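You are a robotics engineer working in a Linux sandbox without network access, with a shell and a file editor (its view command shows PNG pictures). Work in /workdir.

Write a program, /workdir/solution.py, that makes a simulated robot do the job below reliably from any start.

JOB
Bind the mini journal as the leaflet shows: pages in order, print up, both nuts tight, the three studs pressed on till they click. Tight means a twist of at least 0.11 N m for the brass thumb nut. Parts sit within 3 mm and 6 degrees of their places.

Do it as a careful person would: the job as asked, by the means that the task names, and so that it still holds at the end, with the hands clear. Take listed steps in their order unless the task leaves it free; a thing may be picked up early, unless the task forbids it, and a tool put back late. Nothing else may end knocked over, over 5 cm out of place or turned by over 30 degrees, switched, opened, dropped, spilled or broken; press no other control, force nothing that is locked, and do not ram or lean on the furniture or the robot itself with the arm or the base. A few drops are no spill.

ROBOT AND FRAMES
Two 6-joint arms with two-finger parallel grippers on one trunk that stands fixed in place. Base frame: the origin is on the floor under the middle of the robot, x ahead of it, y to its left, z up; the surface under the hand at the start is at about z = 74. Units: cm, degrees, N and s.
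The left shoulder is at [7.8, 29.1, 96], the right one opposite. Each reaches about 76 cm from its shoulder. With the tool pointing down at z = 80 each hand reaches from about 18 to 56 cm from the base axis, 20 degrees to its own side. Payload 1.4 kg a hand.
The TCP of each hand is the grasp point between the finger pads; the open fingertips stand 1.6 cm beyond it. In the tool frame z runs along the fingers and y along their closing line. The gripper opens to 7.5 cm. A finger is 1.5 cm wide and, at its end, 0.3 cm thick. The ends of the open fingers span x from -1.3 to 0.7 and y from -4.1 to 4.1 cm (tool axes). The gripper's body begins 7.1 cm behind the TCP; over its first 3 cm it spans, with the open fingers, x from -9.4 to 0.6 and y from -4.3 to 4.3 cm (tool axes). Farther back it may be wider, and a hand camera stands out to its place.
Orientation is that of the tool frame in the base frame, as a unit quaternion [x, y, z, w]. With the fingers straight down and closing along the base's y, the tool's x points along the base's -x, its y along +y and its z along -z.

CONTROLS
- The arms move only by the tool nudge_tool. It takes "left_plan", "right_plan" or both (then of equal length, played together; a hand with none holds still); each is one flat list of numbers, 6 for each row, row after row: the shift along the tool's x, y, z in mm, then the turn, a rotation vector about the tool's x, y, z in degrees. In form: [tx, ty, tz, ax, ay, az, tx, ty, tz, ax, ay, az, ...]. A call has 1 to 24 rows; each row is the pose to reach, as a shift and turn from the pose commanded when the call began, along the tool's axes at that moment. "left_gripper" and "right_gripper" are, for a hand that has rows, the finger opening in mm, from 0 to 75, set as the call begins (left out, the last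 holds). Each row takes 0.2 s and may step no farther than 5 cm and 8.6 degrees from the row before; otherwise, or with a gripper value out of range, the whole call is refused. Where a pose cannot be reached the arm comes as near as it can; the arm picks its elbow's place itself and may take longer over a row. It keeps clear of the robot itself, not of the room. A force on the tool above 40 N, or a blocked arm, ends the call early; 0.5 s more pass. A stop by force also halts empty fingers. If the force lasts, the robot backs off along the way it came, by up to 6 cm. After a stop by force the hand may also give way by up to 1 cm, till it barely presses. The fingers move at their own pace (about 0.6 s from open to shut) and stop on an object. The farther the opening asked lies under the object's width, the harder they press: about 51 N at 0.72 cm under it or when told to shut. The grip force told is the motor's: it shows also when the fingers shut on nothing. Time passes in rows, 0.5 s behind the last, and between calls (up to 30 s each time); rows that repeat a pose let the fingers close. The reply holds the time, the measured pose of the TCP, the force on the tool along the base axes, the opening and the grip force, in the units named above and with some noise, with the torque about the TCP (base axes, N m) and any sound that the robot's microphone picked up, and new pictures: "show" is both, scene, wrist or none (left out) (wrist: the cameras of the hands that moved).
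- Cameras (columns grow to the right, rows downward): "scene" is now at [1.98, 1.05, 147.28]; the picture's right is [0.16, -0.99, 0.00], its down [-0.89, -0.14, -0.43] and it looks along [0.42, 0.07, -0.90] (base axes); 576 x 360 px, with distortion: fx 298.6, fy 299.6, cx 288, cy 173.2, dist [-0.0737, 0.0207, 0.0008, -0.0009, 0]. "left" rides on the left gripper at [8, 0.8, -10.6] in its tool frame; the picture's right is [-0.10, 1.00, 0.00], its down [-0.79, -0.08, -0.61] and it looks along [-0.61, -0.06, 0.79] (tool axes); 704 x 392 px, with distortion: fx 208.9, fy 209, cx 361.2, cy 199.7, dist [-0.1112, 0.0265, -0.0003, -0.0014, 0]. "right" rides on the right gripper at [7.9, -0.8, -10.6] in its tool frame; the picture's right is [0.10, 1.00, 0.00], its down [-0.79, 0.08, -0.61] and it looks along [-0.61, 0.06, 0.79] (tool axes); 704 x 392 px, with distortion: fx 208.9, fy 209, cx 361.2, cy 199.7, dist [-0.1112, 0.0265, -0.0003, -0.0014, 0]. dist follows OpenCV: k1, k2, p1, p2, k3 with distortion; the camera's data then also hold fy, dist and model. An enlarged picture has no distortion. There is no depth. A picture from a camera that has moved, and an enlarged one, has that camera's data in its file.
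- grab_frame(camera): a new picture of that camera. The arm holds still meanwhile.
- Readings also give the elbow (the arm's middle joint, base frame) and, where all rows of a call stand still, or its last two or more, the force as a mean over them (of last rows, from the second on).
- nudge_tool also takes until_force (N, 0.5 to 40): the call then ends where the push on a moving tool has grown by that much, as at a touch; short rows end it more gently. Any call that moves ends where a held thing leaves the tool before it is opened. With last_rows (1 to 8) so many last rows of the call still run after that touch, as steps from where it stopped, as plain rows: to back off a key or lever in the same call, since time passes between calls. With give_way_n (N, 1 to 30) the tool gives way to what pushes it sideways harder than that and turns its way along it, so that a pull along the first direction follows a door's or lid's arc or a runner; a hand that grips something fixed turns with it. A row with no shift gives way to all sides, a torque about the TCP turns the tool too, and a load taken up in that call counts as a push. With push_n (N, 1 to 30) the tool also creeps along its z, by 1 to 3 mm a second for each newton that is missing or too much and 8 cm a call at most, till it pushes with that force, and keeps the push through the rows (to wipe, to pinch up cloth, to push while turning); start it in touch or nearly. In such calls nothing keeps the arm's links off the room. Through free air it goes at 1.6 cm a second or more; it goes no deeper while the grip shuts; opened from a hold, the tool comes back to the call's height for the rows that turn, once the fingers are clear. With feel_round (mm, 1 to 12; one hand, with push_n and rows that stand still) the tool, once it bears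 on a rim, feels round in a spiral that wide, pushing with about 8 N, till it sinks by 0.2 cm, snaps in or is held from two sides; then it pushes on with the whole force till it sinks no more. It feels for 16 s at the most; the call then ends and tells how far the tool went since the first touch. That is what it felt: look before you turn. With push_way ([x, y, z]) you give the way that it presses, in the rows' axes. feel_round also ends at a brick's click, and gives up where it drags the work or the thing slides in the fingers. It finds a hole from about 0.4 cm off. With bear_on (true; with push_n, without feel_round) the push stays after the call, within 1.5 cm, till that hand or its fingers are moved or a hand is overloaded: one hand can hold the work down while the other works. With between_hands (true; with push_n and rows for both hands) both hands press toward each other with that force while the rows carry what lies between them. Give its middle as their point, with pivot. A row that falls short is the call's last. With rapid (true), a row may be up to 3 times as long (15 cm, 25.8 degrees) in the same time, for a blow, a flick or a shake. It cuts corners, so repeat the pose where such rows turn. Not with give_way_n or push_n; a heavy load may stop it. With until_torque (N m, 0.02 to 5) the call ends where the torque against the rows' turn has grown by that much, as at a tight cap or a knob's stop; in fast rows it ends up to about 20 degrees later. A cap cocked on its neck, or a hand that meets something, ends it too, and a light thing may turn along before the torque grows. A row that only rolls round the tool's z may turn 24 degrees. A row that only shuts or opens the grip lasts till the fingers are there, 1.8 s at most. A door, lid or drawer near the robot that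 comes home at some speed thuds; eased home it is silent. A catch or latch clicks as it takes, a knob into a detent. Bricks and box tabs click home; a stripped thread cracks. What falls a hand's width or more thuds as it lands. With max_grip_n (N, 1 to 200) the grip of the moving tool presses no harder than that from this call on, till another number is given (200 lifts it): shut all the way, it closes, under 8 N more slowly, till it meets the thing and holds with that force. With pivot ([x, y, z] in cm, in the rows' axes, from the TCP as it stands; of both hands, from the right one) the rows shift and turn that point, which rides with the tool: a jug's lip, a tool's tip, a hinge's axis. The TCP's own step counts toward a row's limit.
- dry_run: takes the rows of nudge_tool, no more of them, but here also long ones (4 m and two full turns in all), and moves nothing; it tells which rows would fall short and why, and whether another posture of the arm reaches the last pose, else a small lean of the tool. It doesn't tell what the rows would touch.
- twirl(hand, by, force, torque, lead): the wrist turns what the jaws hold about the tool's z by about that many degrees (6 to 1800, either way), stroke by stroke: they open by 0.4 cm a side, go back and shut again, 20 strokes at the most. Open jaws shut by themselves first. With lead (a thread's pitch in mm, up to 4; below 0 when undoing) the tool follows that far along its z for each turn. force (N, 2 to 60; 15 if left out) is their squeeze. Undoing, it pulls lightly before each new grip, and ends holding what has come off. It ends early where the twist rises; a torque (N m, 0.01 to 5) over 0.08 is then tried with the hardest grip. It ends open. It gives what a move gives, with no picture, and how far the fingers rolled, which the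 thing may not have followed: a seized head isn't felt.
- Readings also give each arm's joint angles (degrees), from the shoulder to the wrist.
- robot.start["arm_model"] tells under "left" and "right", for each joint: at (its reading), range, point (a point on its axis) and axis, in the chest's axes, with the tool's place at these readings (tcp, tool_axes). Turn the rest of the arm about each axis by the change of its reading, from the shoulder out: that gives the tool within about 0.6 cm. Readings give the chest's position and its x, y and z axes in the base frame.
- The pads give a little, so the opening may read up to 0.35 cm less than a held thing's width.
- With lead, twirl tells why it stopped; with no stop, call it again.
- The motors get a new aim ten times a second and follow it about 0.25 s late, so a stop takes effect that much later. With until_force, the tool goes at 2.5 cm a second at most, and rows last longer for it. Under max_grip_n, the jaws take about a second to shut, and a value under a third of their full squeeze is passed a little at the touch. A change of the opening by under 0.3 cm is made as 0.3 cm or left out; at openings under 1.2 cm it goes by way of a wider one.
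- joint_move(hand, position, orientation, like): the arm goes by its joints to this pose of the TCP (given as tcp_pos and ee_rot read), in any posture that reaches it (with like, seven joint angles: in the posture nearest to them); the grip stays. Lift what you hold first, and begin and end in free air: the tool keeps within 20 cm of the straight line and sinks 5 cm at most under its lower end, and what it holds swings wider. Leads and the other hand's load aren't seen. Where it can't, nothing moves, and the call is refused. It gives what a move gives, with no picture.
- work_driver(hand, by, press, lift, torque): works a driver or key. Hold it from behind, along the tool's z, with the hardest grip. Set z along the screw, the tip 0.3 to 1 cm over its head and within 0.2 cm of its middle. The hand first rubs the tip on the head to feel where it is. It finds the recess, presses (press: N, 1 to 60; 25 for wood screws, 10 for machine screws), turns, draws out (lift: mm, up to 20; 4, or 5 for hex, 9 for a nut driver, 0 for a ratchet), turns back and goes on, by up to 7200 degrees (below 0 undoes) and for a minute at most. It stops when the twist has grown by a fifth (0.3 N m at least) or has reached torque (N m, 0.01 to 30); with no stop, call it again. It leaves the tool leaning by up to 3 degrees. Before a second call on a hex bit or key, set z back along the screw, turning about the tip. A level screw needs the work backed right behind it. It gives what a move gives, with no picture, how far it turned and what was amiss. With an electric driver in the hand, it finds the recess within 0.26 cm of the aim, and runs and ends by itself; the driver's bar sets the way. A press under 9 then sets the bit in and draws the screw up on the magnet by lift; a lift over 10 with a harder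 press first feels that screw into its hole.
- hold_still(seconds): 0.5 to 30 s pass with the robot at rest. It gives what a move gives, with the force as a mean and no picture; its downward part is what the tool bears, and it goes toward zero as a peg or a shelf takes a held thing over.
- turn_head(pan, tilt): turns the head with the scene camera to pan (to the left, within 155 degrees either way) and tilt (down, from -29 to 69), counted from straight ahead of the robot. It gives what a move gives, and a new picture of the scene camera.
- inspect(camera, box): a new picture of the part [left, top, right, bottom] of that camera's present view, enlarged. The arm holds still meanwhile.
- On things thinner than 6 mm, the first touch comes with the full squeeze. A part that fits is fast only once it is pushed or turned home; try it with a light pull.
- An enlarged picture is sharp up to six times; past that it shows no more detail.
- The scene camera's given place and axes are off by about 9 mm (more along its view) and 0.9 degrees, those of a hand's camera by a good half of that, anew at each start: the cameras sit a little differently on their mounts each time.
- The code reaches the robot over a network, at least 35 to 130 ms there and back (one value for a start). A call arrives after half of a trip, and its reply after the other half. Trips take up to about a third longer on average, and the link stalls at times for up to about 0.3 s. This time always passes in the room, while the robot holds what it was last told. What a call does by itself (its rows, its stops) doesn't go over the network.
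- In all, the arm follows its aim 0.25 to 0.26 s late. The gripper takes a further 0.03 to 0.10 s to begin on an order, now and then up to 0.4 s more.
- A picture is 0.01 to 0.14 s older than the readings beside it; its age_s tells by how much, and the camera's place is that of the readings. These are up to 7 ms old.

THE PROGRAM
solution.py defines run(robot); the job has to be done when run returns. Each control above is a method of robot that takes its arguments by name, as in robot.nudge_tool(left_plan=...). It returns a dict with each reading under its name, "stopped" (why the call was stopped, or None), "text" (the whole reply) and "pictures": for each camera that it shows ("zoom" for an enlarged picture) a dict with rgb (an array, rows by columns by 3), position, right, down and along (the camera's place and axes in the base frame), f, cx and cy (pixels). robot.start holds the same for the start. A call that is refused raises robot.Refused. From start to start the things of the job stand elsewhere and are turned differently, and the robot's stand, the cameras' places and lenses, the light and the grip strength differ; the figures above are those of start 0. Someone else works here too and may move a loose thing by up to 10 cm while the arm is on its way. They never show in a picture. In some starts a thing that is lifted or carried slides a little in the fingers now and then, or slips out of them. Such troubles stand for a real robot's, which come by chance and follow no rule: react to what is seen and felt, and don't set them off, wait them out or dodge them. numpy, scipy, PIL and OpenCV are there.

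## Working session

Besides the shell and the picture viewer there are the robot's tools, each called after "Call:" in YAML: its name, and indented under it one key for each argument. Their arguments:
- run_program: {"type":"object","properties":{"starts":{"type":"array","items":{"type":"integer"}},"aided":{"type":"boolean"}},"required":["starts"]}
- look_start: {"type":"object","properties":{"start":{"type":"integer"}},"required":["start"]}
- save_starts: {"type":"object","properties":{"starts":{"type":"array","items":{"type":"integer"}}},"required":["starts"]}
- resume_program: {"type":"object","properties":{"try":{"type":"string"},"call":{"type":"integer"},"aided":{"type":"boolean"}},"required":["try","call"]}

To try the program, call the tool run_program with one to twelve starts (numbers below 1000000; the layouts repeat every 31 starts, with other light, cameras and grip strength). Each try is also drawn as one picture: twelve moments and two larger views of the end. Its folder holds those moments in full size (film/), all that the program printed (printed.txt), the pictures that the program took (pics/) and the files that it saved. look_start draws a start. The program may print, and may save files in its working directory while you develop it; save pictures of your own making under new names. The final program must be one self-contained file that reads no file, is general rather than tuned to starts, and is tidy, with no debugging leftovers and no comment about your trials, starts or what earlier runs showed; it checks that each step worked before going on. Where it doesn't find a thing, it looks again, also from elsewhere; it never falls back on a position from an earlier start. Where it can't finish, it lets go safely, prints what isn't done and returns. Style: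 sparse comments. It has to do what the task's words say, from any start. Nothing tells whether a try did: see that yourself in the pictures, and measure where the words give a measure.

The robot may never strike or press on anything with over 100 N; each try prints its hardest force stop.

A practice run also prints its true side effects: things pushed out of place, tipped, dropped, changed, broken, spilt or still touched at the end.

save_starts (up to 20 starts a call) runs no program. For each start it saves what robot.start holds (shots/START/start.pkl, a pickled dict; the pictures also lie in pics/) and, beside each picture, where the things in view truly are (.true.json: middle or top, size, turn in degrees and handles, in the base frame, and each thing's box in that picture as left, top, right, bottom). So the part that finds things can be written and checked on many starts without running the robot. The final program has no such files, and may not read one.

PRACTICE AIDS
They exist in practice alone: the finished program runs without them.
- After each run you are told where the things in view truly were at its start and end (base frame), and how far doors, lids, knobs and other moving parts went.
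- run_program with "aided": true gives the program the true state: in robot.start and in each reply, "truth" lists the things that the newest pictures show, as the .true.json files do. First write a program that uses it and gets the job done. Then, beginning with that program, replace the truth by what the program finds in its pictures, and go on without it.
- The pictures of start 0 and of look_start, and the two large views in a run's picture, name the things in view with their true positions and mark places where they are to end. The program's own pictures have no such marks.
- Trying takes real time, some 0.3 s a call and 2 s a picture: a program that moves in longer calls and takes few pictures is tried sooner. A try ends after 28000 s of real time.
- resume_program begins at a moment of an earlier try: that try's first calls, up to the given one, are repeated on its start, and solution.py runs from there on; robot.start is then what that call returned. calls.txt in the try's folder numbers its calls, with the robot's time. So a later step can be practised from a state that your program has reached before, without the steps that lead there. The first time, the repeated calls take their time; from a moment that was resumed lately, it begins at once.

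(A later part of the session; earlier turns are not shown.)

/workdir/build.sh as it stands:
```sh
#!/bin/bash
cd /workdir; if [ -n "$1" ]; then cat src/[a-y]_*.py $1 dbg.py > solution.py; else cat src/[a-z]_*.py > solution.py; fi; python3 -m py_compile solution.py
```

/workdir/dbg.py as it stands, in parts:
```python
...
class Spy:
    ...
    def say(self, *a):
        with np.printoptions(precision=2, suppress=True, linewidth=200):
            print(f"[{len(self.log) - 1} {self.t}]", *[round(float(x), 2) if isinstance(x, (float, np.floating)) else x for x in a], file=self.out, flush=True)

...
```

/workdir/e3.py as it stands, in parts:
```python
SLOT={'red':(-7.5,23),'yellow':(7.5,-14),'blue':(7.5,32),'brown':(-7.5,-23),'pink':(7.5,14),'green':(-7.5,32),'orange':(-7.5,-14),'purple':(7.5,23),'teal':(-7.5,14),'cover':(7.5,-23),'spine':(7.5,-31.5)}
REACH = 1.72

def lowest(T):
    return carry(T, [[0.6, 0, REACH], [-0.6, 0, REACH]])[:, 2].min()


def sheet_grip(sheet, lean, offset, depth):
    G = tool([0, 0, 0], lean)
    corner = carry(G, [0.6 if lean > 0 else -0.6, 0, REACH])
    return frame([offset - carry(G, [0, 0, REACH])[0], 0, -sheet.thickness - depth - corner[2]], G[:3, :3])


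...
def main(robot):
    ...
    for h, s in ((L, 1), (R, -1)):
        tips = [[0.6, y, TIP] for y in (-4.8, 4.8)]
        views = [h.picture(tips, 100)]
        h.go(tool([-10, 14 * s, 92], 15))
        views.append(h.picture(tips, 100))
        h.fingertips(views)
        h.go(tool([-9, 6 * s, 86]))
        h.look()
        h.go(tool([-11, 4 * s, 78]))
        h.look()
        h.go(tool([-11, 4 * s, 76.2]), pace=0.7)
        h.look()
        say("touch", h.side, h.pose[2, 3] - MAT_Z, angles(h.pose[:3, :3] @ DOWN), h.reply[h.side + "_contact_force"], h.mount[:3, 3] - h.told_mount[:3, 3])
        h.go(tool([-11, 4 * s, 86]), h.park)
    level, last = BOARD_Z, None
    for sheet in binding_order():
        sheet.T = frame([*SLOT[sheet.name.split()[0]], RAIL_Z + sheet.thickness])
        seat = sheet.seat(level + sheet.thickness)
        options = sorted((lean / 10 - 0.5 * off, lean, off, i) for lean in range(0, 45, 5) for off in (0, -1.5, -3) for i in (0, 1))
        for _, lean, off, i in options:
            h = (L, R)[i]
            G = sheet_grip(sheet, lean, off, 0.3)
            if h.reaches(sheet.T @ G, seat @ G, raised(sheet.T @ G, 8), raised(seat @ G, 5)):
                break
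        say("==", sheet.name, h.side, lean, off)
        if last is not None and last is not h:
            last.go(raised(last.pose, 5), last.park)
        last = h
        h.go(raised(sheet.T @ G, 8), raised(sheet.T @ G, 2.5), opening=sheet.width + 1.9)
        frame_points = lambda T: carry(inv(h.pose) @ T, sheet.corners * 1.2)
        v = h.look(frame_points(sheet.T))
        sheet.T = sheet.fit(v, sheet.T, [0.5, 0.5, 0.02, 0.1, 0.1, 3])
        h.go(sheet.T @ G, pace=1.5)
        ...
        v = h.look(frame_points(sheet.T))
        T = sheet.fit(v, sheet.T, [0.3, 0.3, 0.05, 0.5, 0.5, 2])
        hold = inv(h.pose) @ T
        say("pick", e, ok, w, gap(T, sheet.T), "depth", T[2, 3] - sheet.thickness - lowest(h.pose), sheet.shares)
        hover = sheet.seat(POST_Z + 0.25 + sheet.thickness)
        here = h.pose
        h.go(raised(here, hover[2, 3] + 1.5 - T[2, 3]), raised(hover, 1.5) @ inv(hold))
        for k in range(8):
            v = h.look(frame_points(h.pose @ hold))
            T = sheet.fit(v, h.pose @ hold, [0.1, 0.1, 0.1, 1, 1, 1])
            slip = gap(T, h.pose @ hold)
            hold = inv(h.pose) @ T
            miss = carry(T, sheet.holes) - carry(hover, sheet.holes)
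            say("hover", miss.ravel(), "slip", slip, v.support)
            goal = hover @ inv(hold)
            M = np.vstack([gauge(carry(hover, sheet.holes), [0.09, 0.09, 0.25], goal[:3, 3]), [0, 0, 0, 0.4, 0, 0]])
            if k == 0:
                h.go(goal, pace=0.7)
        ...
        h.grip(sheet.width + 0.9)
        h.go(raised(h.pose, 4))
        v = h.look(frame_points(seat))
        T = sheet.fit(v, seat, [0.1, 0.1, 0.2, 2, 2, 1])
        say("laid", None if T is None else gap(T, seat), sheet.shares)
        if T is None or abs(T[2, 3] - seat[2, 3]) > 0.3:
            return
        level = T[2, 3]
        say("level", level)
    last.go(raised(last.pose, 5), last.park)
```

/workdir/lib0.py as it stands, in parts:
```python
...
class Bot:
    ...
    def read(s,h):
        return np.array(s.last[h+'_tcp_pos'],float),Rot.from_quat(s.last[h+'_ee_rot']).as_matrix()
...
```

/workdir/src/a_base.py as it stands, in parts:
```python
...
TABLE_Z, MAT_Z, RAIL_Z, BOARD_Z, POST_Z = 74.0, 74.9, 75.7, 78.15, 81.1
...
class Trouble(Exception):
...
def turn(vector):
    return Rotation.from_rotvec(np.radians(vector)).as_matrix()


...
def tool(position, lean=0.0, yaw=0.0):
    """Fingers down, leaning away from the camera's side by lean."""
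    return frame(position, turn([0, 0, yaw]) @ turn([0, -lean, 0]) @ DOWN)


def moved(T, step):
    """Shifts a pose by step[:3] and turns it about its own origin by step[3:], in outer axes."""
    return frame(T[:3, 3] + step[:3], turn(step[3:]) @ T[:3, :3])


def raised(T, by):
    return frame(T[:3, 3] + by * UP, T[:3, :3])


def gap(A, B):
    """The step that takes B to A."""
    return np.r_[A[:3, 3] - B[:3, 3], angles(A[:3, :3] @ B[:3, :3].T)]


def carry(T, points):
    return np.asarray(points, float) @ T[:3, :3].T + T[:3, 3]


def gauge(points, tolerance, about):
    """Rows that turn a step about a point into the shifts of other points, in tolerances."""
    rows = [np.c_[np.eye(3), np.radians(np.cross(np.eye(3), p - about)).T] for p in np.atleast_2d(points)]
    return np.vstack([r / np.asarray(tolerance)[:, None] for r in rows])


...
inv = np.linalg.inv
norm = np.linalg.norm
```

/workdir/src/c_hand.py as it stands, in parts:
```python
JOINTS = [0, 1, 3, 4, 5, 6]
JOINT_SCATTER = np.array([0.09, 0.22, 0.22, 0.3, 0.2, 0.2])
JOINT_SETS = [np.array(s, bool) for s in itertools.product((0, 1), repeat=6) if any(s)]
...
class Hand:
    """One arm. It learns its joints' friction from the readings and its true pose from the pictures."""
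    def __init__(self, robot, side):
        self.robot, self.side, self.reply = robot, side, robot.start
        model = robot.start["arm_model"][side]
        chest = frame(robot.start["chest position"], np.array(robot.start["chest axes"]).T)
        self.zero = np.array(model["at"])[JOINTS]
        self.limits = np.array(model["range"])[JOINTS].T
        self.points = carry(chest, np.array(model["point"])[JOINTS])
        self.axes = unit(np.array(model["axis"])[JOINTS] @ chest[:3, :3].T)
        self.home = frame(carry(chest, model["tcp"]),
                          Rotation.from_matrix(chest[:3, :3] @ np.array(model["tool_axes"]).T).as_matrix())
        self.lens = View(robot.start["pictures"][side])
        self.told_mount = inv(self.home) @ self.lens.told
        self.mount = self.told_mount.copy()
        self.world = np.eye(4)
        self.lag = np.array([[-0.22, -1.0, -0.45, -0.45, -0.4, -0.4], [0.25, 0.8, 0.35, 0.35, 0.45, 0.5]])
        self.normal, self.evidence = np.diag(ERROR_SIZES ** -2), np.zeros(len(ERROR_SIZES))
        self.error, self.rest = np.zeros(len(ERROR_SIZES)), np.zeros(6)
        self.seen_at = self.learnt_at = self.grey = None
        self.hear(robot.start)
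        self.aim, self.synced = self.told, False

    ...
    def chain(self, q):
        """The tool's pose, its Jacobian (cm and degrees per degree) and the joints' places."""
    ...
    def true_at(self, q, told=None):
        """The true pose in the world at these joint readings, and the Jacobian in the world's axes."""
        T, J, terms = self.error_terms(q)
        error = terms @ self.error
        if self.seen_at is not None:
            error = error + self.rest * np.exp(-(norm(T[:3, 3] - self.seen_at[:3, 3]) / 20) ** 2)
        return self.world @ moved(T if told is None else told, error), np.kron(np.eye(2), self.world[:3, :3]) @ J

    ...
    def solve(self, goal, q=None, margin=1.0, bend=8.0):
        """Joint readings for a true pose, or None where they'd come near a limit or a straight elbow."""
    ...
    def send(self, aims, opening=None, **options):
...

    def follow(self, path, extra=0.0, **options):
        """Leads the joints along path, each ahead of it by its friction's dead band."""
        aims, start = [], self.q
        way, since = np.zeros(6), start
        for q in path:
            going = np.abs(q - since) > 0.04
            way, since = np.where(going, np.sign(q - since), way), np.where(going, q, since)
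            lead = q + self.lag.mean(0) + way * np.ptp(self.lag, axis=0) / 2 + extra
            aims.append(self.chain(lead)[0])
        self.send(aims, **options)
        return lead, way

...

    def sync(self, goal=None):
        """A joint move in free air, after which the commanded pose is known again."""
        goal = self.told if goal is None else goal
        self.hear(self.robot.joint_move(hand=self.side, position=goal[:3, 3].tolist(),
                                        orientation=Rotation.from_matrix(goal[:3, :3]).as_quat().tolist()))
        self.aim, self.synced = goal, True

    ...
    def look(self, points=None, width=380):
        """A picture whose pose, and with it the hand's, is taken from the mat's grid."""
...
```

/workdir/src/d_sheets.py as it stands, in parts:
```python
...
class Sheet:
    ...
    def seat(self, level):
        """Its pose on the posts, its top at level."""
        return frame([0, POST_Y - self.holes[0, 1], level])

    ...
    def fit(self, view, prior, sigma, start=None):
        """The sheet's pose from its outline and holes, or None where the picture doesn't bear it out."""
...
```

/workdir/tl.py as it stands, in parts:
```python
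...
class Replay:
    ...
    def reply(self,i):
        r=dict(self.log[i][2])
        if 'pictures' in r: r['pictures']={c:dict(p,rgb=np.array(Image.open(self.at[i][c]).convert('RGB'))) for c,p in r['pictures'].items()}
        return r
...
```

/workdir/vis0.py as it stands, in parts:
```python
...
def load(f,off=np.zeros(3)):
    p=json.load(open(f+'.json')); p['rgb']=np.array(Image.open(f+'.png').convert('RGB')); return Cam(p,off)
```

```bash
cd /workdir; d=$(ls -d runs/* | tail -1); cat $d/dbg.txt | cut -c1-220 | tr -s ' '
```

```text
[2 2.5] arrive [ 0.08 -0.62 -1.27 0.83 -0.58 -0.03] [-0.36 0.12 -0.5 ] [0.9, 1.6, 0.4]
[3 3.6] hold [ 0.08 -0.52 -1.07 0.73 -0.58 -0.03] [-0.32 0.6 0.32] [-0.3, -0.1, 0.3]
[4 4.7] hold [ 0.08 -0.52 -1.07 0.73 -0.58 -0.03] [-0.42 0.6 0.22] [0.1, 0.8, 0.4]
[5 5.8] hold [ 0.08 -0.52 -1.07 0.73 -0.58 -0.03] [-0.42 0.5 0.12] [0.2, -0.1, 0.9]
[6 6.8] hold [ 0.08 -0.52 -1.07 0.73 -0.58 -0.03] [-0.42 0.4 -0.08] [-0.6, 0.4, 1.5]
[7 7.9] hold [ 0.08 -0.52 -1.07 0.73 -0.58 -0.03] [-0.42 0.4 -0.18] [0.5, -0.4, 0.7]
[8 9.0] hold [ 0.08 -0.52 -0.97 0.73 -0.58 -0.03] [-0.13 0.53 0.22] [-0.1, 0.0, 0.9]
[9 9.8] zero [ 0.08 -0.52 -0.97 0.73 -0.58 -0.03] [-0.13 0.53 0.12] [0.6, -0.3, -0.1]
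[10 10.6] zero [ 0.08 -0.52 -0.97 0.73 -0.58 -0.03] [-0.13 0.43 0.02] [0.1, 0.5, 0.2]
[11 11.4] zero [ 0.08 -0.52 -0.97 0.73 -0.58 -0.03] [-0.13 0.43 -0.08] [-0.6, 0.1, 0.5]
[12 12.3] zero [ 0.08 -0.52 -0.97 0.73 -0.58 -0.03] [-0.13 0.43 -0.18] [-0.6, -0.3, 0.8]
[13 13.1] zero [ 0.08 -0.42 -0.97 0.73 -0.58 -0.03] [-0.09 0.47 0.6 ] [-0.3, -0.3, 1.1]
[14 13.9] zero [ 0.08 -0.42 -0.97 0.73 -0.58 -0.03] [-0.09 0.27 0.6 ] [0.9, -0.6, 0.3]
[15 14.7] zero [ 0.08 -0.42 -0.97 0.73 -0.58 -0.03] [-0.09 0.17 0.6 ] [-0.3, -0.3, 0.3]
[16 15.5] zero [ 0.08 -0.42 -0.97 0.73 -0.58 -0.03] [-0.09 0.17 0.5 ] [0.7, -0.9, 0.5]
[17 16.3] j6 [ 0.08 -0.52 0.23 -0.27 -0.58 -0.53] [-0.27 0.08 -0.31] [0.6, 1.1, -0.6]
[18 17.1] j6 [ 0.08 -0.32 -0.27 0.23 -0.48 0.07] [-0.21 0.06 -0.05] [-3.2, -4.2, -0.5]
[19 17.9] j6 [ 0.08 -0.32 -0.27 0.13 -0.48 -1.73] [-0.2 -0.21 0.1 ] [-0.8, -0.2, -0.4]
[20 18.7] j6 [ 0.08 -0.32 -0.37 0.43 -0.28 -1.03] [ 0.1 -0. 0.02] [-0.7, 0.0, -0.5]
[21 19.6] j6 [-0.02 -0.42 -0.17 0.03 -0.28 -2.73] [-0.23 0.35 -0.08] [1.7, 3.0, 0.2]
[22 20.4] j6 [ 0.08 -0.32 -0.17 0.03 -0.28 -2.33] [0.01 0.2 0.59] [0.5, 0.4, -0.4]
[23 21.2] j6 [ 0.08 -0.42 0.53 -0.37 -0.18 -2.93] [0.2 0.27 0.33] [3.0, 2.2, -0.4]
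[24 22.0] j6 [ 0.08 -0.32 0.43 -0.37 -0.18 -2.43] [-0.42 0.13 -0.2 ] [-1.6, -2.4, -0.5]
[25 22.8] j5 [ 0.08 -0.32 0.23 -0.07 -0.58 -2.83] [-0.14 0.25 0.44] [0.4, -0.5, 0.2]
[26 23.6] j5 [ 0.08 -0.32 -0.07 0.23 0.22 -2.83] [ 0.08 -0.52 -0.32] [-2.0, -2.5, -0.3]
[27 24.4] j5 [ 0.08 -0.22 -0.57 0.73 -0.38 -2.63] [0.04 0.2 0.16] [-3.3, -2.5, -0.9]
[28 25.3] j5 [ 0.08 -0.32 -0.47 0.63 0.22 -2.63] [ 0.52 -0.05 -0.08] [1.1, 0.6, 1.0]
[29 26.1] j5 [-0.02 -0.22 -0.37 0.43 -0.28 -2.63] [-0.19 0.45 0.36] [0.8, -0.6, 0.0]
[30 26.9] j5 [-0.02 -0.32 -0.37 0.43 0.42 -2.63] [-0.24 -0.02 -0.22] [2.4, 2.5, 0.2]
[31 27.7] j5 [-0.02 -0.22 -0.37 0.43 -0.68 -2.63] [-0.23 0.05 0.56] [0.8, 0.7, 0.5]
[32 28.5] j5 [-0.02 -0.22 -0.27 0.43 0.12 -2.63] [ 0.04 -0.04 0.09] [-1.8, -2.3, -0.2]
[33 29.3] j2 [-0.02 -1.02 -0.27 0.43 -0.48 -2.53] [-0.36 0.3 0.12] [-0.6, -0.7, 0.6]
[34 30.1] j2 [ 0.08 1.38 -0.87 0.93 -0.48 -2.53] [ 0.51 -0.05 0.74] [-1.5, -3.1, -0.3]
[35 31.0] j2 [ 0.08 -1.12 -0.87 0.73 -0.48 -2.53] [-0.09 -0.24 -0.23] [1.5, 1.9, 0.8]
[36 31.8] j2 [-0.02 1.28 -0.47 0.43 -0.18 -0.53] [0.29 0.25 0.33] [1.7, 1.4, -0.4]
[37 32.7] j2 [ 0.08 -1.02 1.83 -1.37 -0.18 -0.53] [0.28 0.17 0.33] [2.1, 1.8, 0.5]
[38 33.5] j2 [-0.02 1.38 1.83 -0.87 -0.18 -0.53] [-0.15 -0.03 0.73] [1.2, 0.4, -1.2]
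[39 34.3] j2 [ 0.08 -0.92 1.53 -0.67 -0.18 -0.13] [ 0.28 -0.21 0.45] [-1.8, -2.0, -0.9]
[40 35.1] j2 [ 0.08 1.38 -0.37 0.03 0.32 -0.13] [-0.21 -0.15 -0.3 ] [-1.6, -2.8, -0.6]
```

```bash
cd /workdir; cat > e4.py <<'E'


def main(robot):
    h = Hand(robot, "right")
    h.sync(tool([42, 8, 86], 20))
    q = h.solve(tool([42, 8, 84], 20))
    def show(tag, c):
        say(tag, h.q - c, gap(h.told, h.chain(c)[0]))
    for j, a in ((5, 1), (4, 1), (1, 1.5), (2, 1), (0, .7)):
        for k in range(4):
            c = q + np.eye(6)[j] * a * (-1) ** k
            h.sync(h.chain(c)[0])
            show(f"jm{j}", c)
    say(h.reply["text"][:300])
    h.sync(h.chain(q)[0])
    for k in range(8):
        c = q + np.eye(6)[5] * 1.4 * (-1) ** k
        h.send([h.chain(c)[0]])
        show("n5", c)
    say(h.reply["text"][:200])
    h.sync(h.chain(q)[0])
    for k in range(8):
        c = q + np.eye(6)[5] * 1.4 * (-1) ** k
        h.send([h.chain(c)[0]] * 4)
        show("n5x4", c)
E
./build.sh e4.py
```

```text
(no output)
```

Call:
run_program:
  starts: [17]
  aided: true

```text
start 17: the program ran to its end; ended at 8 s after 10 calls; force stops 0; side effects: none; picture: runs/019_start17/film.png
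truly, at the start (base frame, cm): red page middle [35.0, 31.5, 75.8], turned -90.0 degrees; yellow page middle [50.0, -5.4, 75.8], turned -90.0 degrees; blue page middle [50.0, 40.5, 75.8], turned -90.0 degrees; brown page middle [35.0, -14.5, 75.8], turned -90.0 degrees; pink page middle [50.0, 22.5, 75.8], turned -90.0 degrees; green page middle [35.0, 40.6, 75.8], turned -90.0 degrees; orange page middle [35.0, -5.5, 75.8], turned -90.0 degrees; purple page middle [50.0, 31.6, 75.8], turned -90.0 degrees; teal page middle [35.0, 22.5, 75.8], turned -90.0 degrees; rose-printed cover middle [50.0, -14.5, 76.0], turned -90.0 degrees; dark spine strip middle [50.0, -23.0, 75.8], turned -90.0 degrees; red cover stud middle [30.1, 14.9, 75.3], turned 119.0 degrees; green cover stud middle [32.9, 3.7, 75.3], turned -95.0 degrees; brass thumb nut middle [58.7, 1.0, 74.8], turned -92.0 degrees; brass thumb nut middle [54.7, 7.5, 75.6], turned -84.0 degrees; journal back board middle [42.5, 8.5, 79.5], turned -90.0 degrees
truly, at the end (base frame, cm): red page middle [35.0, 31.5, 75.8], turned -90.0 degrees; yellow page middle [50.0, -5.4, 75.8], turned -90.0 degrees; blue page middle [50.0, 40.5, 75.8], turned -90.0 degrees; brown page middle [35.0, -14.5, 75.8], turned -90.0 degrees; pink page middle [50.0, 22.5, 75.8], turned -90.0 degrees; green page middle [35.0, 40.6, 75.8], turned -90.0 degrees; orange page middle [35.0, -5.5, 75.8], turned -90.0 degrees; purple page middle [50.0, 31.6, 75.8], turned -90.0 degrees; teal page middle [35.0, 22.5, 75.8], turned -90.0 degrees; rose-printed cover middle [50.0, -14.5, 76.0], turned -90.0 degrees; dark spine strip middle [50.0, -23.0, 75.8], turned -90.0 degrees; red cover stud middle [30.1, 14.9, 75.3], turned 119.0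 degrees; green cover stud middle [32.9, 3.7, 75.3], turned -95.0 degrees; blue cover stud middle [58.2, -15.0, 74.8], turned -23.0 degrees; brass thumb nut middle [58.7, 1.0, 74.8], turned -92.0 degrees; brass thumb nut middle [54.7, 7.5, 75.6], turned -84.0 degrees
EXC Refused: it found no way there; nothing moved
```

```bash
cd /workdir; d=$(ls -d runs/* | tail -1); cat $d/dbg.txt | cut -c1-220 | tr -s ' '; sed -n 23,26p $d/calls.txt | cut -c1-300; python3 -c "
import pickle
l=pickle.load(open('$d/log.pkl','rb'))
for x in l[23:27]: print(x[0],x[1])"
```

```text
[2 2.5] jm5 [ 0.08 -1.02 0.03 0.13 -0.68 -0.53] [-0.1 0.27 0.86 0.9 -0.09 0.75]
[3 3.3] jm5 [ 0.08 -0.52 -0.07 0.13 -0.38 0.37] [-0.11 0.26 0.5 0.72 -0.03 -0.17]
[4 4.2] jm5 [ 0.08 -0.62 0.03 -0.07 -0.28 -0.53] [-0.03 0.2 0.57 0.49 -0.25 0.65]
[5 5.0] jm5 [ 0.08 -0.62 -0.07 0.03 -0.28 0.47] [-0.05 0.29 0.53 0.83 -0.24 -0.29]
[6 5.8] jm4 [ 0.08 -0.62 -0.07 -0.07 -0.58 -0.23] [-0.07 0.26 0.55 0.86 -0.09 0.44]
[7 6.6] jm4 [ 0.08 -0.52 0.03 0.03 0.32 -0.23] [ 0.12 0.03 0.45 0.06 -0.54 0.23]
[8 7.4] jm4 [ 0.08 -0.62 0.13 -0.07 -0.38 -0.23] [-0.1 0.23 0.5 0.58 -0.1 0.39]
[9 8.2] jm4 [ 0.08 -0.62 0.13 -0.07 0.52 -0.13] [ 0.12 0.04 0.52 0.03 -0.75 0.08]
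[9 8.2] Traceback (most recent call last):
 File "solution.py", line 712, in run
 main(spy)
 ~~~~^^^^^
 File "solution.py", line 660, in main
 h.sync(h.chain(c)[0])
 ~~~~~~^^^^^^^^^^^^^^^
 File "solution.py", line 473, in sync
 self.hear(self.robot.joint_move(hand=self.side, position=goal[:3, 3].tolist(),
 ~~~~~~~~~~~~~~~~~~~~~^^^^^^^^^^^^^^^^^^^^^^^^^^^^^^^^^^^^^^^^^^^^^^^
 orientation=Rotation.from_matrix(goal[:3, :3]).as_quat().tolist()))
 ^^^^^^^^^^^^^^^^^^^^^^^^^^^^^^^^^^^^^^^^^^^^^^^^^^^^^^^^^^^^^^^^^^
 File "solution.py", line 688, in call
 r = getattr(self.robot, name)(**k)
 return self._answer()
 ~~~~~~~~~~~~^^
Refused: it found no way there; nothing moved
```

```bash
cd /workdir; cat > e4.py <<'E'


def main(robot):
    h = Hand(robot, "right")
    h.sync(tool([42, 8, 92], 20))
    q = h.solve(tool([42, 8, 90], 20))
    def show(tag, c):
        say(tag, h.q - c, gap(h.told, h.chain(c)[0]))
    for j, a, n, rows in ((5, 1.4, 8, 1), (5, 1.4, 6, 4), (5, 4, 6, 1), (2, 1.4, 6, 1), (2, 4, 6, 1)):
        h.sync(h.chain(q)[0])
        show("sync", q)
        for k in range(n):
            c = q + np.eye(6)[j] * a * (-1) ** k
            h.send([h.chain(c)[0]] * rows)
            show(f"j{j} {a} x{rows}", c)
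    say(h.reply["text"][:200])
E
./build.sh e4.py
```

```text
(no output)
```

Call:
run_program:
  starts: [17]
  aided: true

```text
start 17: the program ran to its end; ended at 0 s after 1 calls; force stops 0; side effects: none; picture: runs/020_start17/film.png
truly, at the start (base frame, cm): red page middle [35.0, 31.5, 75.8], turned -90.0 degrees; yellow page middle [50.0, -5.4, 75.8], turned -90.0 degrees; blue page middle [50.0, 40.5, 75.8], turned -90.0 degrees; brown page middle [35.0, -14.5, 75.8], turned -90.0 degrees; pink page middle [50.0, 22.5, 75.8], turned -90.0 degrees; green page middle [35.0, 40.6, 75.8], turned -90.0 degrees; orange page middle [35.0, -5.5, 75.8], turned -90.0 degrees; purple page middle [50.0, 31.6, 75.8], turned -90.0 degrees; teal page middle [35.0, 22.5, 75.8], turned -90.0 degrees; rose-printed cover middle [50.0, -14.5, 76.0], turned -90.0 degrees; dark spine strip middle [50.0, -23.0, 75.8], turned -90.0 degrees; red cover stud middle [30.1, 14.9, 75.3], turned 119.0 degrees; green cover stud middle [32.9, 3.7, 75.3], turned -95.0 degrees; brass thumb nut middle [58.7, 1.0, 74.8], turned -92.0 degrees; brass thumb nut middle [54.7, 7.5, 75.6], turned -84.0 degrees; journal back board middle [42.5, 8.5, 79.5], turned -90.0 degrees
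truly, at the end (base frame, cm): red page middle [35.0, 31.5, 75.8], turned -90.0 degrees; yellow page middle [50.0, -5.4, 75.8], turned -90.0 degrees; blue page middle [50.0, 40.5, 75.8], turned -90.0 degrees; brown page middle [35.0, -14.5, 75.8], turned -90.0 degrees; pink page middle [50.0, 22.5, 75.8], turned -90.0 degrees; green page middle [35.0, 40.6, 75.8], turned -90.0 degrees; orange page middle [35.0, -5.5, 75.8], turned -90.0 degrees; purple page middle [50.0, 31.6, 75.8], turned -90.0 degrees; teal page middle [35.0, 22.5, 75.8], turned -90.0 degrees; rose-printed cover middle [50.0, -14.5, 76.0], turned -90.0 degrees; dark spine strip middle [50.0, -23.0, 75.8], turned -90.0 degrees; red cover stud middle [30.1, 14.9, 75.3], turned 119.0 degrees; green cover stud middle [32.9, 3.7, 75.3], turned -95.0 degrees; brass thumb nut middle [58.7, 1.0, 74.8], turned -92.0 degrees; brass thumb nut middle [54.7, 7.5, 75.6], turned -84.0 degrees; journal back board middle [42.5, 8.5, 79.5], turned -90.0 degrees
EXC Refused: it found no way there; nothing moved
```

```bash
cd /workdir; d=$(ls -d runs/* | tail -1); cat $d/dbg.txt | cut -c1-220 | tr -s ' ' | cut -d' ' -f3-;  python3 -c "
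import pickle,numpy as np
l=pickle.load(open('$d/log.pkl','rb'))
for x in l[3:7]: print(x[0],np.round(x[1]['right_plan'],4))"
```

```text
Traceback (most recent call last):
"solution.py", line 703, in run


"solution.py", line 653, in main
8, 92], 20))

"solution.py", line 473, in sync
position=goal[:3, 3].tolist(),

:3]).as_quat().tolist()))

"solution.py", line 679, in call
= getattr(self.robot, name)(**k)
self._answer()

Refused(got["refused"])
found no way there; nothing moved
```

```bash
cd /workdir; sed -i 's/    h = Hand(robot, "right")/    Hand(robot, "left").sync(tool([28, 36, 100]))\n    h = Hand(robot, "right")/' e4.py; ./build.sh e4.py
```

```text
(no output)
```

Call:
run_program:
  starts: [17]
  aided: true

```text
start 17: the program ran to its end; ended at 38 s after 39 calls; force stops 0; side effects: none; picture: runs/021_start17/film.png
truly, at the start (base frame, cm): red page middle [35.0, 31.5, 75.8], turned -90.0 degrees; yellow page middle [50.0, -5.4, 75.8], turned -90.0 degrees; blue page middle [50.0, 40.5, 75.8], turned -90.0 degrees; brown page middle [35.0, -14.5, 75.8], turned -90.0 degrees; pink page middle [50.0, 22.5, 75.8], turned -90.0 degrees; green page middle [35.0, 40.6, 75.8], turned -90.0 degrees; orange page middle [35.0, -5.5, 75.8], turned -90.0 degrees; purple page middle [50.0, 31.6, 75.8], turned -90.0 degrees; teal page middle [35.0, 22.5, 75.8], turned -90.0 degrees; rose-printed cover middle [50.0, -14.5, 76.0], turned -90.0 degrees; dark spine strip middle [50.0, -23.0, 75.8], turned -90.0 degrees; red cover stud middle [30.1, 14.9, 75.3], turned 119.0 degrees; green cover stud middle [32.9, 3.7, 75.3], turned -95.0 degrees; brass thumb nut middle [58.7, 1.0, 74.8], turned -92.0 degrees; brass thumb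 nut middle [54.7, 7.5, 75.6], turned -84.0 degrees; journal back board middle [42.5, 8.5, 79.5], turned -90.0 degrees
truly, at the end (base frame, cm): red page middle [35.0, 31.5, 75.8], turned -90.0 degrees; yellow page middle [50.0, -5.4, 75.8], turned -90.0 degrees; blue page middle [50.0, 40.5, 75.8], turned -90.0 degrees; brown page middle [35.0, -14.5, 75.8], turned -90.0 degrees; pink page middle [50.0, 22.5, 75.8], turned -90.0 degrees; green page middle [35.0, 40.6, 75.8], turned -90.0 degrees; orange page middle [35.0, -5.5, 75.8], turned -90.0 degrees; purple page middle [50.0, 31.6, 75.8], turned -90.0 degrees; teal page middle [35.0, 22.5, 75.8], turned -90.0 degrees; rose-printed cover middle [50.0, -14.5, 76.0], turned -90.0 degrees; dark spine strip middle [50.0, -23.0, 75.8], turned -90.0 degrees; red cover stud middle [30.1, 14.9, 75.3], turned 119.0 degrees; green cover stud middle [32.9, 3.7, 75.3], turned -95.0 degrees; blue cover stud middle [58.2, -15.0, 74.8], turned -23.0 degrees; brass thumb nut middle [58.7, 1.0, 74.8], turned -92.0 degrees; brass thumb nut middle [54.7, 7.5, 75.6], turned -84.0 degrees
```

```bash
cd /workdir; d=$(ls -d runs/* | tail -1); cat $d/dbg.txt | cut -c1-220 | tr -s ' ' | cut -d' ' -f3-;  python3 -c "
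import pickle,numpy as np
l=pickle.load(open('$d/log.pkl','rb'))
for x in l[4:8]: print(x[0],np.round(x[1]['right_plan'],4))"
```

```text
sync [ 0.18 1.38 -0.26 0.12 -0.48 -0.13] [-0.32 0.09 -1.07 -0.65 1.18 0.42]
j5 1.4 x1 [ 0.18 0.98 -0.06 0.02 -0.28 -0.23] [-0.29 0.12 -0.84 -0.59 0.83 0.47]
j5 1.4 x1 [ 0.18 0.98 -0.16 0.02 -0.18 0.27] [-0.21 0.15 -0.8 -0.42 0.69 -0.03]
j5 1.4 x1 [ 0.18 1.18 -0.76 0.32 -0.18 -0.33] [-0.2 0.14 -0.68 -0.54 0.63 0.54]
j5 1.4 x1 [ 0.18 0.98 -0.46 0.02 -0.28 0.37] [-0.11 0.18 -0.66 -0.09 0.56 -0.1 ]
j5 1.4 x1 [ 0.18 0.88 0.14 -0.08 -0.08 -0.13] [-0.18 0.05 -0.78 -0.69 0.69 0.33]
j5 1.4 x1 [ 0.08 1.08 -0.46 0.42 -0.08 0.37] [-0.23 0.02 -0.72 -0.59 0.75 -0.24]
j5 1.4 x1 [ 0.08 0.88 -0.16 0.12 -0.08 -0.03] [-0.17 0.04 -0.69 -0.58 0.62 0.13]
j5 1.4 x1 [ 0.18 0.78 -1.06 0.72 -0.08 0.67] [-0.16 0.17 -0.23 -0.05 0.35 -0.42]
sync [ 0.08 0.38 1.24 -0.68 -0.08 -0.13] [-0.24 -0.05 -0.88 -0.69 0.69 0.23]
j5 1.4 x4 [ 0.08 0.48 0.44 -0.08 -0.08 -0.53] [-0.2 -0.08 -0.59 -0.75 0.62 0.6 ]
j5 1.4 x4 [ 0.18 0.58 -1.06 0.62 -0.08 0.17] [-0.1 0.14 -0.02 0.01 0.15 0.05]
j5 1.4 x4 [ 0.08 0.28 -0.26 0.32 -0.08 -0.63] [-0.12 -0.02 -0.09 -0.41 0.29 0.7 ]
j5 1.4 x4 [ 0.08 0.48 -1.86 1.12 -0.08 0.37] [ 0.01 0.22 0.46 0.37 -0.12 -0.24]
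j5 1.4 x4 [ 0.08 0.48 -1.46 0.82 -0.08 -0.03] [-0.03 0.16 0.3 0.16 -0.05 0.13]
j5 1.4 x4 [ 0.08 0.58 -1.36 0.92 -0.08 0.37] [-0.08 0.12 0.18 0.07 0.15 -0.24]
sync [ 0.08 0.48 -1.26 0.82 -0.08 -0.13] [-0.08 0.12 0.18 -0.02 0.08 0.23]
j5 4 x1 [ 0.28 0.28 0.84 -0.28 -0.08 -0.23] [-0.33 0.03 -0.62 -0.65 0.62 0.52]
j5 4 x1 [ 0.08 0.48 -1.26 0.92 -0.08 0.37] [-0.1 0.13 0.17 0.07 0.15 -0.24]
j5 4 x1 [ 0.28 0.48 -0.96 0.72 -0.08 -0.43] [-0.22 0.11 -0. -0.27 0.22 0.71]
j5 4 x1 [ 0.18 0.38 -0.66 0.32 -0.08 0.47] [-0.1 0.23 -0. 0.18 0.09 -0.24]
j5 4 x1 [ 0.08 0.28 -0.36 0.22 -0.08 -0.33] [-0.06 0.04 -0.07 -0.16 0.15 0.42]
j5 4 x1 [-0.02 0.38 -0.26 0.22 -0.08 0.27] [-0.08 0.04 -0.25 -0.11 0.29 -0.25]
sync [ 0.08 0.58 -1.06 0.82 -0.08 -0.53] [-0.07 -0.03 0.01 -0.38 0.29 0.6 ]
j2 1.4 x1 [ 0.08 0.38 -0.86 0.42 -0.08 -0.53] [-0.02 0.07 0.05 -0.08 0.03 0.6 ]
j2 1.4 x1 [-0.02 0.68 -0.76 0.72 -0.08 -0.43] [-0.11 -0.1 -0.24 -0.57 0.48 0.41]
j2 1.4 x1 [ 0.08 0.48 -0.26 0.42 0.02 -0.33] [-0.12 -0.07 -0.23 -0.59 0.42 0.4 ]
j2 1.4 x1 [ 0.08 0.48 -0.06 0.22 -0.08 -0.33] [-0.14 -0.04 -0.39 -0.54 0.48 0.42]
j2 1.4 x1 [-0.02 0.48 -2.56 1.02 0.02 -0.33] [ 0.24 0.26 0.72 0.66 -0.72 0.29]
j2 1.4 x1 [-0.02 1.08 -1.96 1.12 -0.08 -0.23] [ 0.03 0.01 -0.11 -0.21 0.22 0.22]
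sync [ 0.18 0.78 -0.16 0.12 0.02 -0.13] [-0.18 0.03 -0.59 -0.61 0.48 0.3 ]
j2 4 x1 [ 0.08 0.78 -2.56 1.02 -0.08 -0.03] [ 0.22 0.33 0.51 0.61 -0.45 0.13]
j2 4 x1 [ 0.18 1.38 -2.36 1.72 -0.08 -0.03] [-0.19 0.04 -0.19 -0.51 0.55 0.24]
j2 4 x1 [-0.02 -0.32 1.04 -0.98 -0.08 -0.03] [-0.01 0.07 -0.14 0.24 -0.11 0.03]
j2 4 x1 [ 0.18 -0.92 5.24 -2.18 -0.08 0.07] [-0.6 -0.33 -1.64 -1.51 1.49 0.15]
j2 4 x1 [ 0.08 -1.32 2.74 -2.18 0.02 -0.03] [-0. 0.12 0. 0.54 -0.52 0.11]
j2 4 x1 [ 0.18 1.38 -2.86 1.52 -0.08 0.17] [-0.08 0.26 0.15 0.09 0.09 0.05]
time_s: 37.7
36.2, 99.9]
1.0, 0.006, 0.003]
1.0, -0.5]
0.01, -0.01]


nudge_tool [-0.0111  1.0746  0.     -0.     -0.      1.4   ]
nudge_tool [-5.6500e-02 -2.1484e+00 -0.0000e+00  1.0000e-04  0.0000e+00 -2.8000e+00]
nudge_tool [-4.8500e-02  2.1486e+00  0.0000e+00 -1.0000e-04 -0.0000e+00  2.8000e+00]
nudge_tool [-5.6500e-02 -2.1484e+00 -0.0000e+00  1.0000e-04  0.0000e+00 -2.8000e+00]
```

```bash
cd /workdir; cat > e4.py <<'E'


def main(robot):
    Hand(robot, "left").sync(tool([28, 36, 100]))
    h = Hand(robot, "right")
    for pose in (tool([42, 8, 88], 20), tool([42, 8, 88], 40), tool([38, -5, 86], 0)):
        q = h.solve(pose)
        say("q", q)
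        for opt in ({}, {"give_way_n": 30}, {"until_force": 40}, {"rapid": True}):
            h.sync(raised(h.chain(q)[0], 1))
            for j, a, n in ((5, 1.4, 8), (2, 3, 6)):
                E = []
                for k in range(n):
                    c = q + np.eye(6)[j] * a * (-1) ** k
                    h.send([h.chain(c)[0]], **opt)
                    E.append(h.q - c)
                E = np.array(E)
                say(opt, j, "J3", E[:, 2], "J6", E[:, 5], h.synced)
E
./build.sh e4.py
```

```text
(no output)
```

Call:
run_program:
  starts: [17]
  aided: true

```text
start 17: the program ran to its end; ended at 175 s after 181 calls; force stops 0; side effects: none; picture: runs/022_start17/film.png
truly, at the start (base frame, cm): red page middle [35.0, 31.5, 75.8], turned -90.0 degrees; yellow page middle [50.0, -5.4, 75.8], turned -90.0 degrees; blue page middle [50.0, 40.5, 75.8], turned -90.0 degrees; brown page middle [35.0, -14.5, 75.8], turned -90.0 degrees; pink page middle [50.0, 22.5, 75.8], turned -90.0 degrees; green page middle [35.0, 40.6, 75.8], turned -90.0 degrees; orange page middle [35.0, -5.5, 75.8], turned -90.0 degrees; purple page middle [50.0, 31.6, 75.8], turned -90.0 degrees; teal page middle [35.0, 22.5, 75.8], turned -90.0 degrees; rose-printed cover middle [50.0, -14.5, 76.0], turned -90.0 degrees; dark spine strip middle [50.0, -23.0, 75.8], turned -90.0 degrees; red cover stud middle [30.1, 14.9, 75.3], turned 119.0 degrees; green cover stud middle [32.9, 3.7, 75.3], turned -95.0 degrees; brass thumb nut middle [58.7, 1.0, 74.8], turned -92.0 degrees; brass thumb nut middle [54.7, 7.5, 75.6], turned -84.0 degrees; journal back board middle [42.5, 8.5, 79.5], turned -90.0 degrees
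truly, at the end (base frame, cm): red page middle [35.0, 31.5, 75.8], turned -90.0 degrees; yellow page middle [50.0, -5.4, 75.8], turned -90.0 degrees; blue page middle [50.0, 40.5, 75.8], turned -90.0 degrees; brown page middle [35.0, -14.5, 75.8], turned -90.0 degrees; pink page middle [50.0, 22.5, 75.8], turned -90.0 degrees; green page middle [35.0, 40.6, 75.8], turned -90.0 degrees; orange page middle [35.0, -5.5, 75.8], turned -90.0 degrees; purple page middle [50.0, 31.6, 75.8], turned -90.0 degrees; teal page middle [35.0, 22.5, 75.8], turned -90.0 degrees; rose-printed cover middle [50.0, -14.5, 76.0], turned -90.0 degrees; dark spine strip middle [50.0, -23.0, 75.8], turned -90.0 degrees; red cover stud middle [30.1, 14.9, 75.3], turned 119.0 degrees; green cover stud middle [32.9, 3.7, 75.3], turned -95.0 degrees; brass thumb nut middle [58.7, 1.0, 74.8], turned -92.0 degrees; brass thumb nut middle [54.7, 7.5, 75.6], turned -84.0 degrees; journal back board middle [42.5, 8.5, 79.5], turned -90.0 degrees
```

```bash
cd /workdir; d=$(ls -d runs/* | tail -1); cat $d/dbg.txt | cut -c1-220 | tr -s ' ' | cut -d' ' -f2-
```

```text
1.2] q [ 47.82 58.16 40.12 67.98 104.68 46.03]
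9.6] {} 5 J3 [ 0.18 -1.32 -0.52 -0.52 -0.12 0.08 -0.52 -0.52] J6 [-0.63 0.47 -0.43 0.37 -0.43 0.57 0.07 0.27] True
14.5] {} 2 J3 [-1.22 -2.72 -1.02 -1.92 -2.12 -1.42] J6 [-0.43 -0.33 -0.03 0.07 0.17 0.17] True
22.0] {'give_way_n': 30} 5 J3 [-0.22 0.38 -0.02 0.08 0.58 -0.02 -0.02 -0.52] J6 [-0.13 0.37 -0.43 0.37 -0.23 0.47 -0.43 0.27] True
27.0] {'give_way_n': 30} 2 J3 [-0.42 0.38 0.38 0.68 -0.22 -0.02] J6 [-0.43 -0.13 -0.23 -0.13 -0.03 -0.13] True
35.0] {'until_force': 40} 5 J3 [ 1.28 -0.42 -0.32 -0.32 -0.52 -0.02 -0.22 -0.62] J6 [-0.43 0.57 -0.23 0.37 -0.03 0.47 -0.23 0.47] True
46.9] {'until_force': 40} 2 J3 [ 0.68 -0.42 -2.22 -0.62 -2.02 -1.62] J6 [-0.43 -0.33 -0.43 -0.23 -0.13 -0.13] True
54.2] {'rapid': True} 5 J3 [ 0.38 0.68 0.98 0.78 -0.12 -0.72 -0.62 -0.82] J6 [-0.33 0.57 -0.43 0.57 -0.33 0.47 -0.33 0.27] True
59.1] {'rapid': True} 2 J3 [ 0.48 1.98 1.38 1.58 -0.02 0.48] J6 [-0.33 -0.23 -0.33 -0.13 -0.13 -0.13] True
59.1] q [ 52.96 41.95 74.28 36.95 120.87 45.43]
67.1] {} 5 J3 [-0.18 -0.18 -0.18 -0.18 -0.18 -0.08 -0.08 -0.08] J6 [-0.33 0.37 -0.33 0.17 -0.63 0.27 -0.43 0.37] True
72.2] {} 2 J3 [-0.58 1.22 -0.28 0.82 -0.18 0.92] J6 [-0.23 -0.23 -0.33 -0.23 -0.33 -0.23] True
80.0] {'give_way_n': 30} 5 J3 [-0.18 -0.08 0.02 0.02 0.02 0.02 0.02 0.02] J6 [-0.53 0.27 -0.33 0.27 -0.23 0.27 -0.33 0.47] True
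84.9] {'give_way_n': 30} 2 J3 [-0.38 0.72 -0.48 0.72 -0.58 0.82] J6 [-0.13 -0.13 -0.23 -0.13 -0.13 -0.03] True
92.5] {'until_force': 40} 5 J3 [0.02 0.02 0.02 0.12 0.12 0.12 0.02 0.42] J6 [-0.43 0.37 -0.53 0.57 -0.53 0.37 -0.23 0.07] True
105.9] {'until_force': 40} 2 J3 [-0.18 1.32 -0.08 1.12 -0.78 -0.28] J6 [-0.33 -0.03 -0.13 -0.03 -0.03 -0.03] True
113.3] {'rapid': True} 5 J3 [-0.38 0.02 0.02 0.02 0.02 0.02 0.02 0.02] J6 [-0.43 0.27 -0.53 0.37 -0.63 0.17 -0.43 0.57] True
118.2] {'rapid': True} 2 J3 [-0.38 1.12 0.12 1.22 0.02 1.82] J6 [-0.43 -0.13 -0.13 -0.03 -0.03 -0.03] True
118.2] q [34.49 41.75 74.96 63.28 90. 34.49]
125.6] {} 5 J3 [-0.36 -0.36 0.04 0.24 0.24 0.24 0.24 0.24] J6 [-0.09 0.51 -0.29 0.61 -0.29 0.41 -0.29 0.21] True
130.8] {} 2 J3 [-0.36 0.84 -0.96 -0.26 -0.76 1.24] J6 [-0.29 -0.29 -0.09 0.11 0.11 0.01] True
138.0] {'give_way_n': 30} 5 J3 [-0.56 -0.46 -0.46 -0.46 -0.46 -0.46 -0.46 -0.46] J6 [-0.49 0.31 -0.29 0.41 -0.49 0.61 -0.39 0.51] True
143.1] {'give_way_n': 30} 2 J3 [-0.46 0.64 -0.26 0.74 -0.56 0.74] J6 [-0.39 -0.29 -0.09 -0.09 -0.09 -0.09] True
150.6] {'until_force': 40} 5 J3 [-0.36 -0.26 -0.26 -0.26 -0.26 -0.26 -0.26 -0.36] J6 [-0.69 0.41 -0.39 0.11 -0.19 0.51 -0.09 0.51] True
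162.7] {'until_force': 40} 2 J3 [-0.66 0.64 0.34 0.84 -0.36 -0.36] J6 [-0.29 -0.09 -0.09 -0.09 0.01 0.01] True
170.4] {'rapid': True} 5 J3 [-0.46 -0.46 -0.46 -0.46 -0.46 -0.26 -0.36 -0.26] J6 [-0.29 0.31 -0.39 0.21 -0.29 0.11 -0.59 0.31] True
175.3] {'rapid': True} 2 J3 [0.14 0.84 0.04 1.44 1.14 1.84] J6 [-0.19 0.01 0.01 0.01 0.01 0.11] True
```

```bash
cd /workdir
python3 - <<'E'
s=open('src/c_hand.py').read()
i=s.index('    def follow('); j=s.index('    def sync(')
s=s[:i]+'''    def follow(self, path, extra=0.0, fine=True, **options):
        """Leads the joints along path, each ahead of it by its friction's dead band.

        Fine moves use the give-way mode, which tracks most closely, and end with the joints
        commanded to the middle of their bands, where they don't creep.
        """
        aims, way, since = [], np.zeros(6), self.q
        for q in path:
            going = np.abs(q - since) > 0.04
            way, since = np.where(going, np.sign(q - since), way), np.where(going, q, since)
            lead = q + self.lag.mean(0) + way * np.ptp(self.lag, axis=0) / 2 + extra
            aims.append(self.chain(lead)[0])
        if fine:
            aims += [aims[-1], self.chain(q + self.lag.mean(0))[0]]
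            options["give_way_n"] = 30
        self.send(aims, **options)
        if self.reply["stopped"]:
            raise Trouble(f"the {self.side} hand was stopped: {self.reply['stopped']}")
        return lead, way

    def go(self, *goals, pace=3.0, learn=True, **options):
        """Moves through the goals in straight lines, at most pace cm a row."""
        path, q, at, start = [], self.q, self.true_at(self.q)[0], self.q
        for goal in goals:
            step = gap(goal, at)
            count = int(np.ceil(max(norm(step[:3]) / pace, norm(step[3:]) / 6, 1e-6)))
            shares = np.arange(1, count + 1) / count
            if goal is goals[-1]:
                shares, start = np.r_[shares[:-1], 1 - 0.35 / count, 1], q
            for share in shares:
                q = self.solve(moved(at, share * step), q, bend=4.0)
                if q is None:
                    raise Trouble(f"the {self.side} hand can't get there")
                path.append(q)
            at = goal
        if len(path) > 12:
            self.follow(path[:-4], fine=False, **options)
            path, options = path[-4:], {}
        lead, way = self.follow(path, **options)
        for j in np.nonzero((np.abs(q - start) > 0.6) & (way == np.sign(q - start)) & self.synced & learn)[0]:
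            side = int(way[j] > 0)
            self.lag[side, j] += 0.25 * np.clip(lead[j] - self.q[j] - self.lag[side, j], -0.5, 0.5)

    def dip_way(self):
        """The step of the tool for each cm that the shoulder alone lowers it, and the shoulder's turn."""
        column = self.true_at(self.q)[1][:, 1]
        return column / -column[2], np.eye(6)[1] / -column[2]

    def dip(self, by):
        """Lowers the tool by the shoulder alone, so that the other joints stay stuck where they are."""
        self.follow([self.q + self.dip_way()[1] * d for d in np.linspace(0, by, int(abs(by) / 0.25) + 2)[1:]])

    def settle(self, goal, measure, tries=12):
        """Corrects, with as few joints as will do, till measure @ (what is left of the way) is under 1."""
        push = np.zeros(6)
        for _ in range(tries):
            T, J = self.true_at(self.q, self.told)
            miss, J = measure @ gap(goal, T), measure @ J
            if norm(miss) < 1:
                return True
            best, least = None, np.inf
            for use in JOINT_SETS:
                step = np.zeros(6)
                step[use] = np.linalg.solve(J[:, use].T @ J[:, use] + 0.05 * np.eye(use.sum()), J[:, use].T @ miss)
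                cost = norm(miss - J @ step) ** 2 + 0.5 * norm(J[:, use] * JOINT_SCATTER[use]) ** 2
                if cost < least:
                    best, least = step, cost
            before = self.q
            push = np.where(np.sign(push) == np.sign(best), push, 0)
            self.follow([before + best], extra=push)
            push = np.where(np.abs(self.q - before) < 0.3 * np.abs(best), push + 0.12 * np.sign(best), 0)
        return False

'''+s[j:]
s=s.replace("JOINT_SCATTER = np.array([0.09, 0.22, 0.22, 0.3, 0.2, 0.2])","JOINT_SCATTER = np.array([0.14, 0.18, 0.18, 0.2, 0.18, 0.18])")
s=s.replace("self.lag = np.array([[-0.22, -1.0, -0.45, -0.45, -0.4, -0.4], [0.25, 0.8, 0.35, 0.35, 0.45, 0.5]])","self.lag = np.array([[-0.22, -1.0, -0.6, -0.45, -0.4, -0.4], [0.25, 0.8, 0.4, 0.35, 0.45, 0.4]])")
open('src/c_hand.py','w').write(s)
s=open('e3.py').read()
s=s.replace("REACH = 1.72","REACH = 1.76")
i=s.index("        h.go(tool([-11, 4 * s, 78]))"); j=s.index("    level, last")
s=s[:i]+"        h.go(h.park)\n"+s[j:]
i=s.index("        options = sorted"); j=s.index('        say("==", ')
s=s[:i]+'''        options = []
        for lean, off, i in itertools.product(range(0, 45, 5), (0, -1.5), (0, 1)):
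            h, G = (L, R)[i], sheet_grip(sheet, lean, off, 0.3)
            qs = [h.solve(T, margin=4, bend=25) for T in (raised(seat @ G, 5), raised(sheet.T @ G, 8), sheet.T @ G)]
            if all(q is not None for q in qs):
                options.append((lean / 10 - 0.5 * off + max(0, 65 - qs[0][2]) / 8, lean, off, i))
        _, lean, off, i = min(options)
        h, G = (L, R)[i], sheet_grip(sheet, lean, off, 0.3)
'''+s[j:]
i=s.index("        for k in range(8):"); j=s.index('        v = h.look(frame_points(h.pose @ hold))\n        T = sheet.fit(v, h.pose @ hold, [0.1, 0.1, 0.2, 1, 3, 1])')
s=s[:i]+'''        entry = sheet.seat(POST_Z - 0.1 + sheet.thickness)
        for k in range(8):
            v = h.look(frame_points(h.pose @ hold))
            T = sheet.fit(v, h.pose @ hold, [0.1, 0.1, 0.1, 1, 1, 1])
            hold = inv(h.pose) @ T
            way = h.dip_way()[0]
            goal = moved(entry @ inv(hold), -0.45 * way)
            G = gauge(carry(entry, sheet.holes), [0.075, 0.075, 0.4], goal[:3, 3])
            M = np.vstack([G @ (np.eye(6) + np.outer(way, np.eye(6)[2])), [0, 0, 5, 0, 0, 0], [0, 0, 0, 0.3, 0, 0]])
            say("hover", M @ gap(goal, h.pose), h.q[2], v.support)
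            if k == 0:
                h.go(goal, pace=0.7)
            elif norm(M @ gap(goal, h.pose)) < 1.2:
                break
            else:
                h.settle(goal, M, 4)
        h.dip(min(T[2, 3] - sheet.thickness - POST_Z + 0.5, lowest(h.pose) - level - 0.15))
        v = h.look(frame_points(h.pose @ hold))
        T = sheet.fit(v, h.pose @ hold, [0.1, 0.1, 0.2, 1, 3, 1])
        say("dip", (carry(T, sheet.holes) - carry(entry, sheet.holes)).ravel(), "slip", gap(T, h.pose @ hold), h.reply[h.side + "_contact_force"])
        goal = moved(h.pose, np.r_[(carry(seat, sheet.holes) - carry(T, sheet.holes)).mean(0)[:2], level + 0.15 - lowest(h.pose), 0, 0, 0])
        h.go(goal, pace=0.5, learn=False)
'''+s[j:]
s=s.replace('''        say("level", level)\n''','')
open('e3.py','w').write(s)
E
./build.sh e3.py
```

```text
(no output)
```

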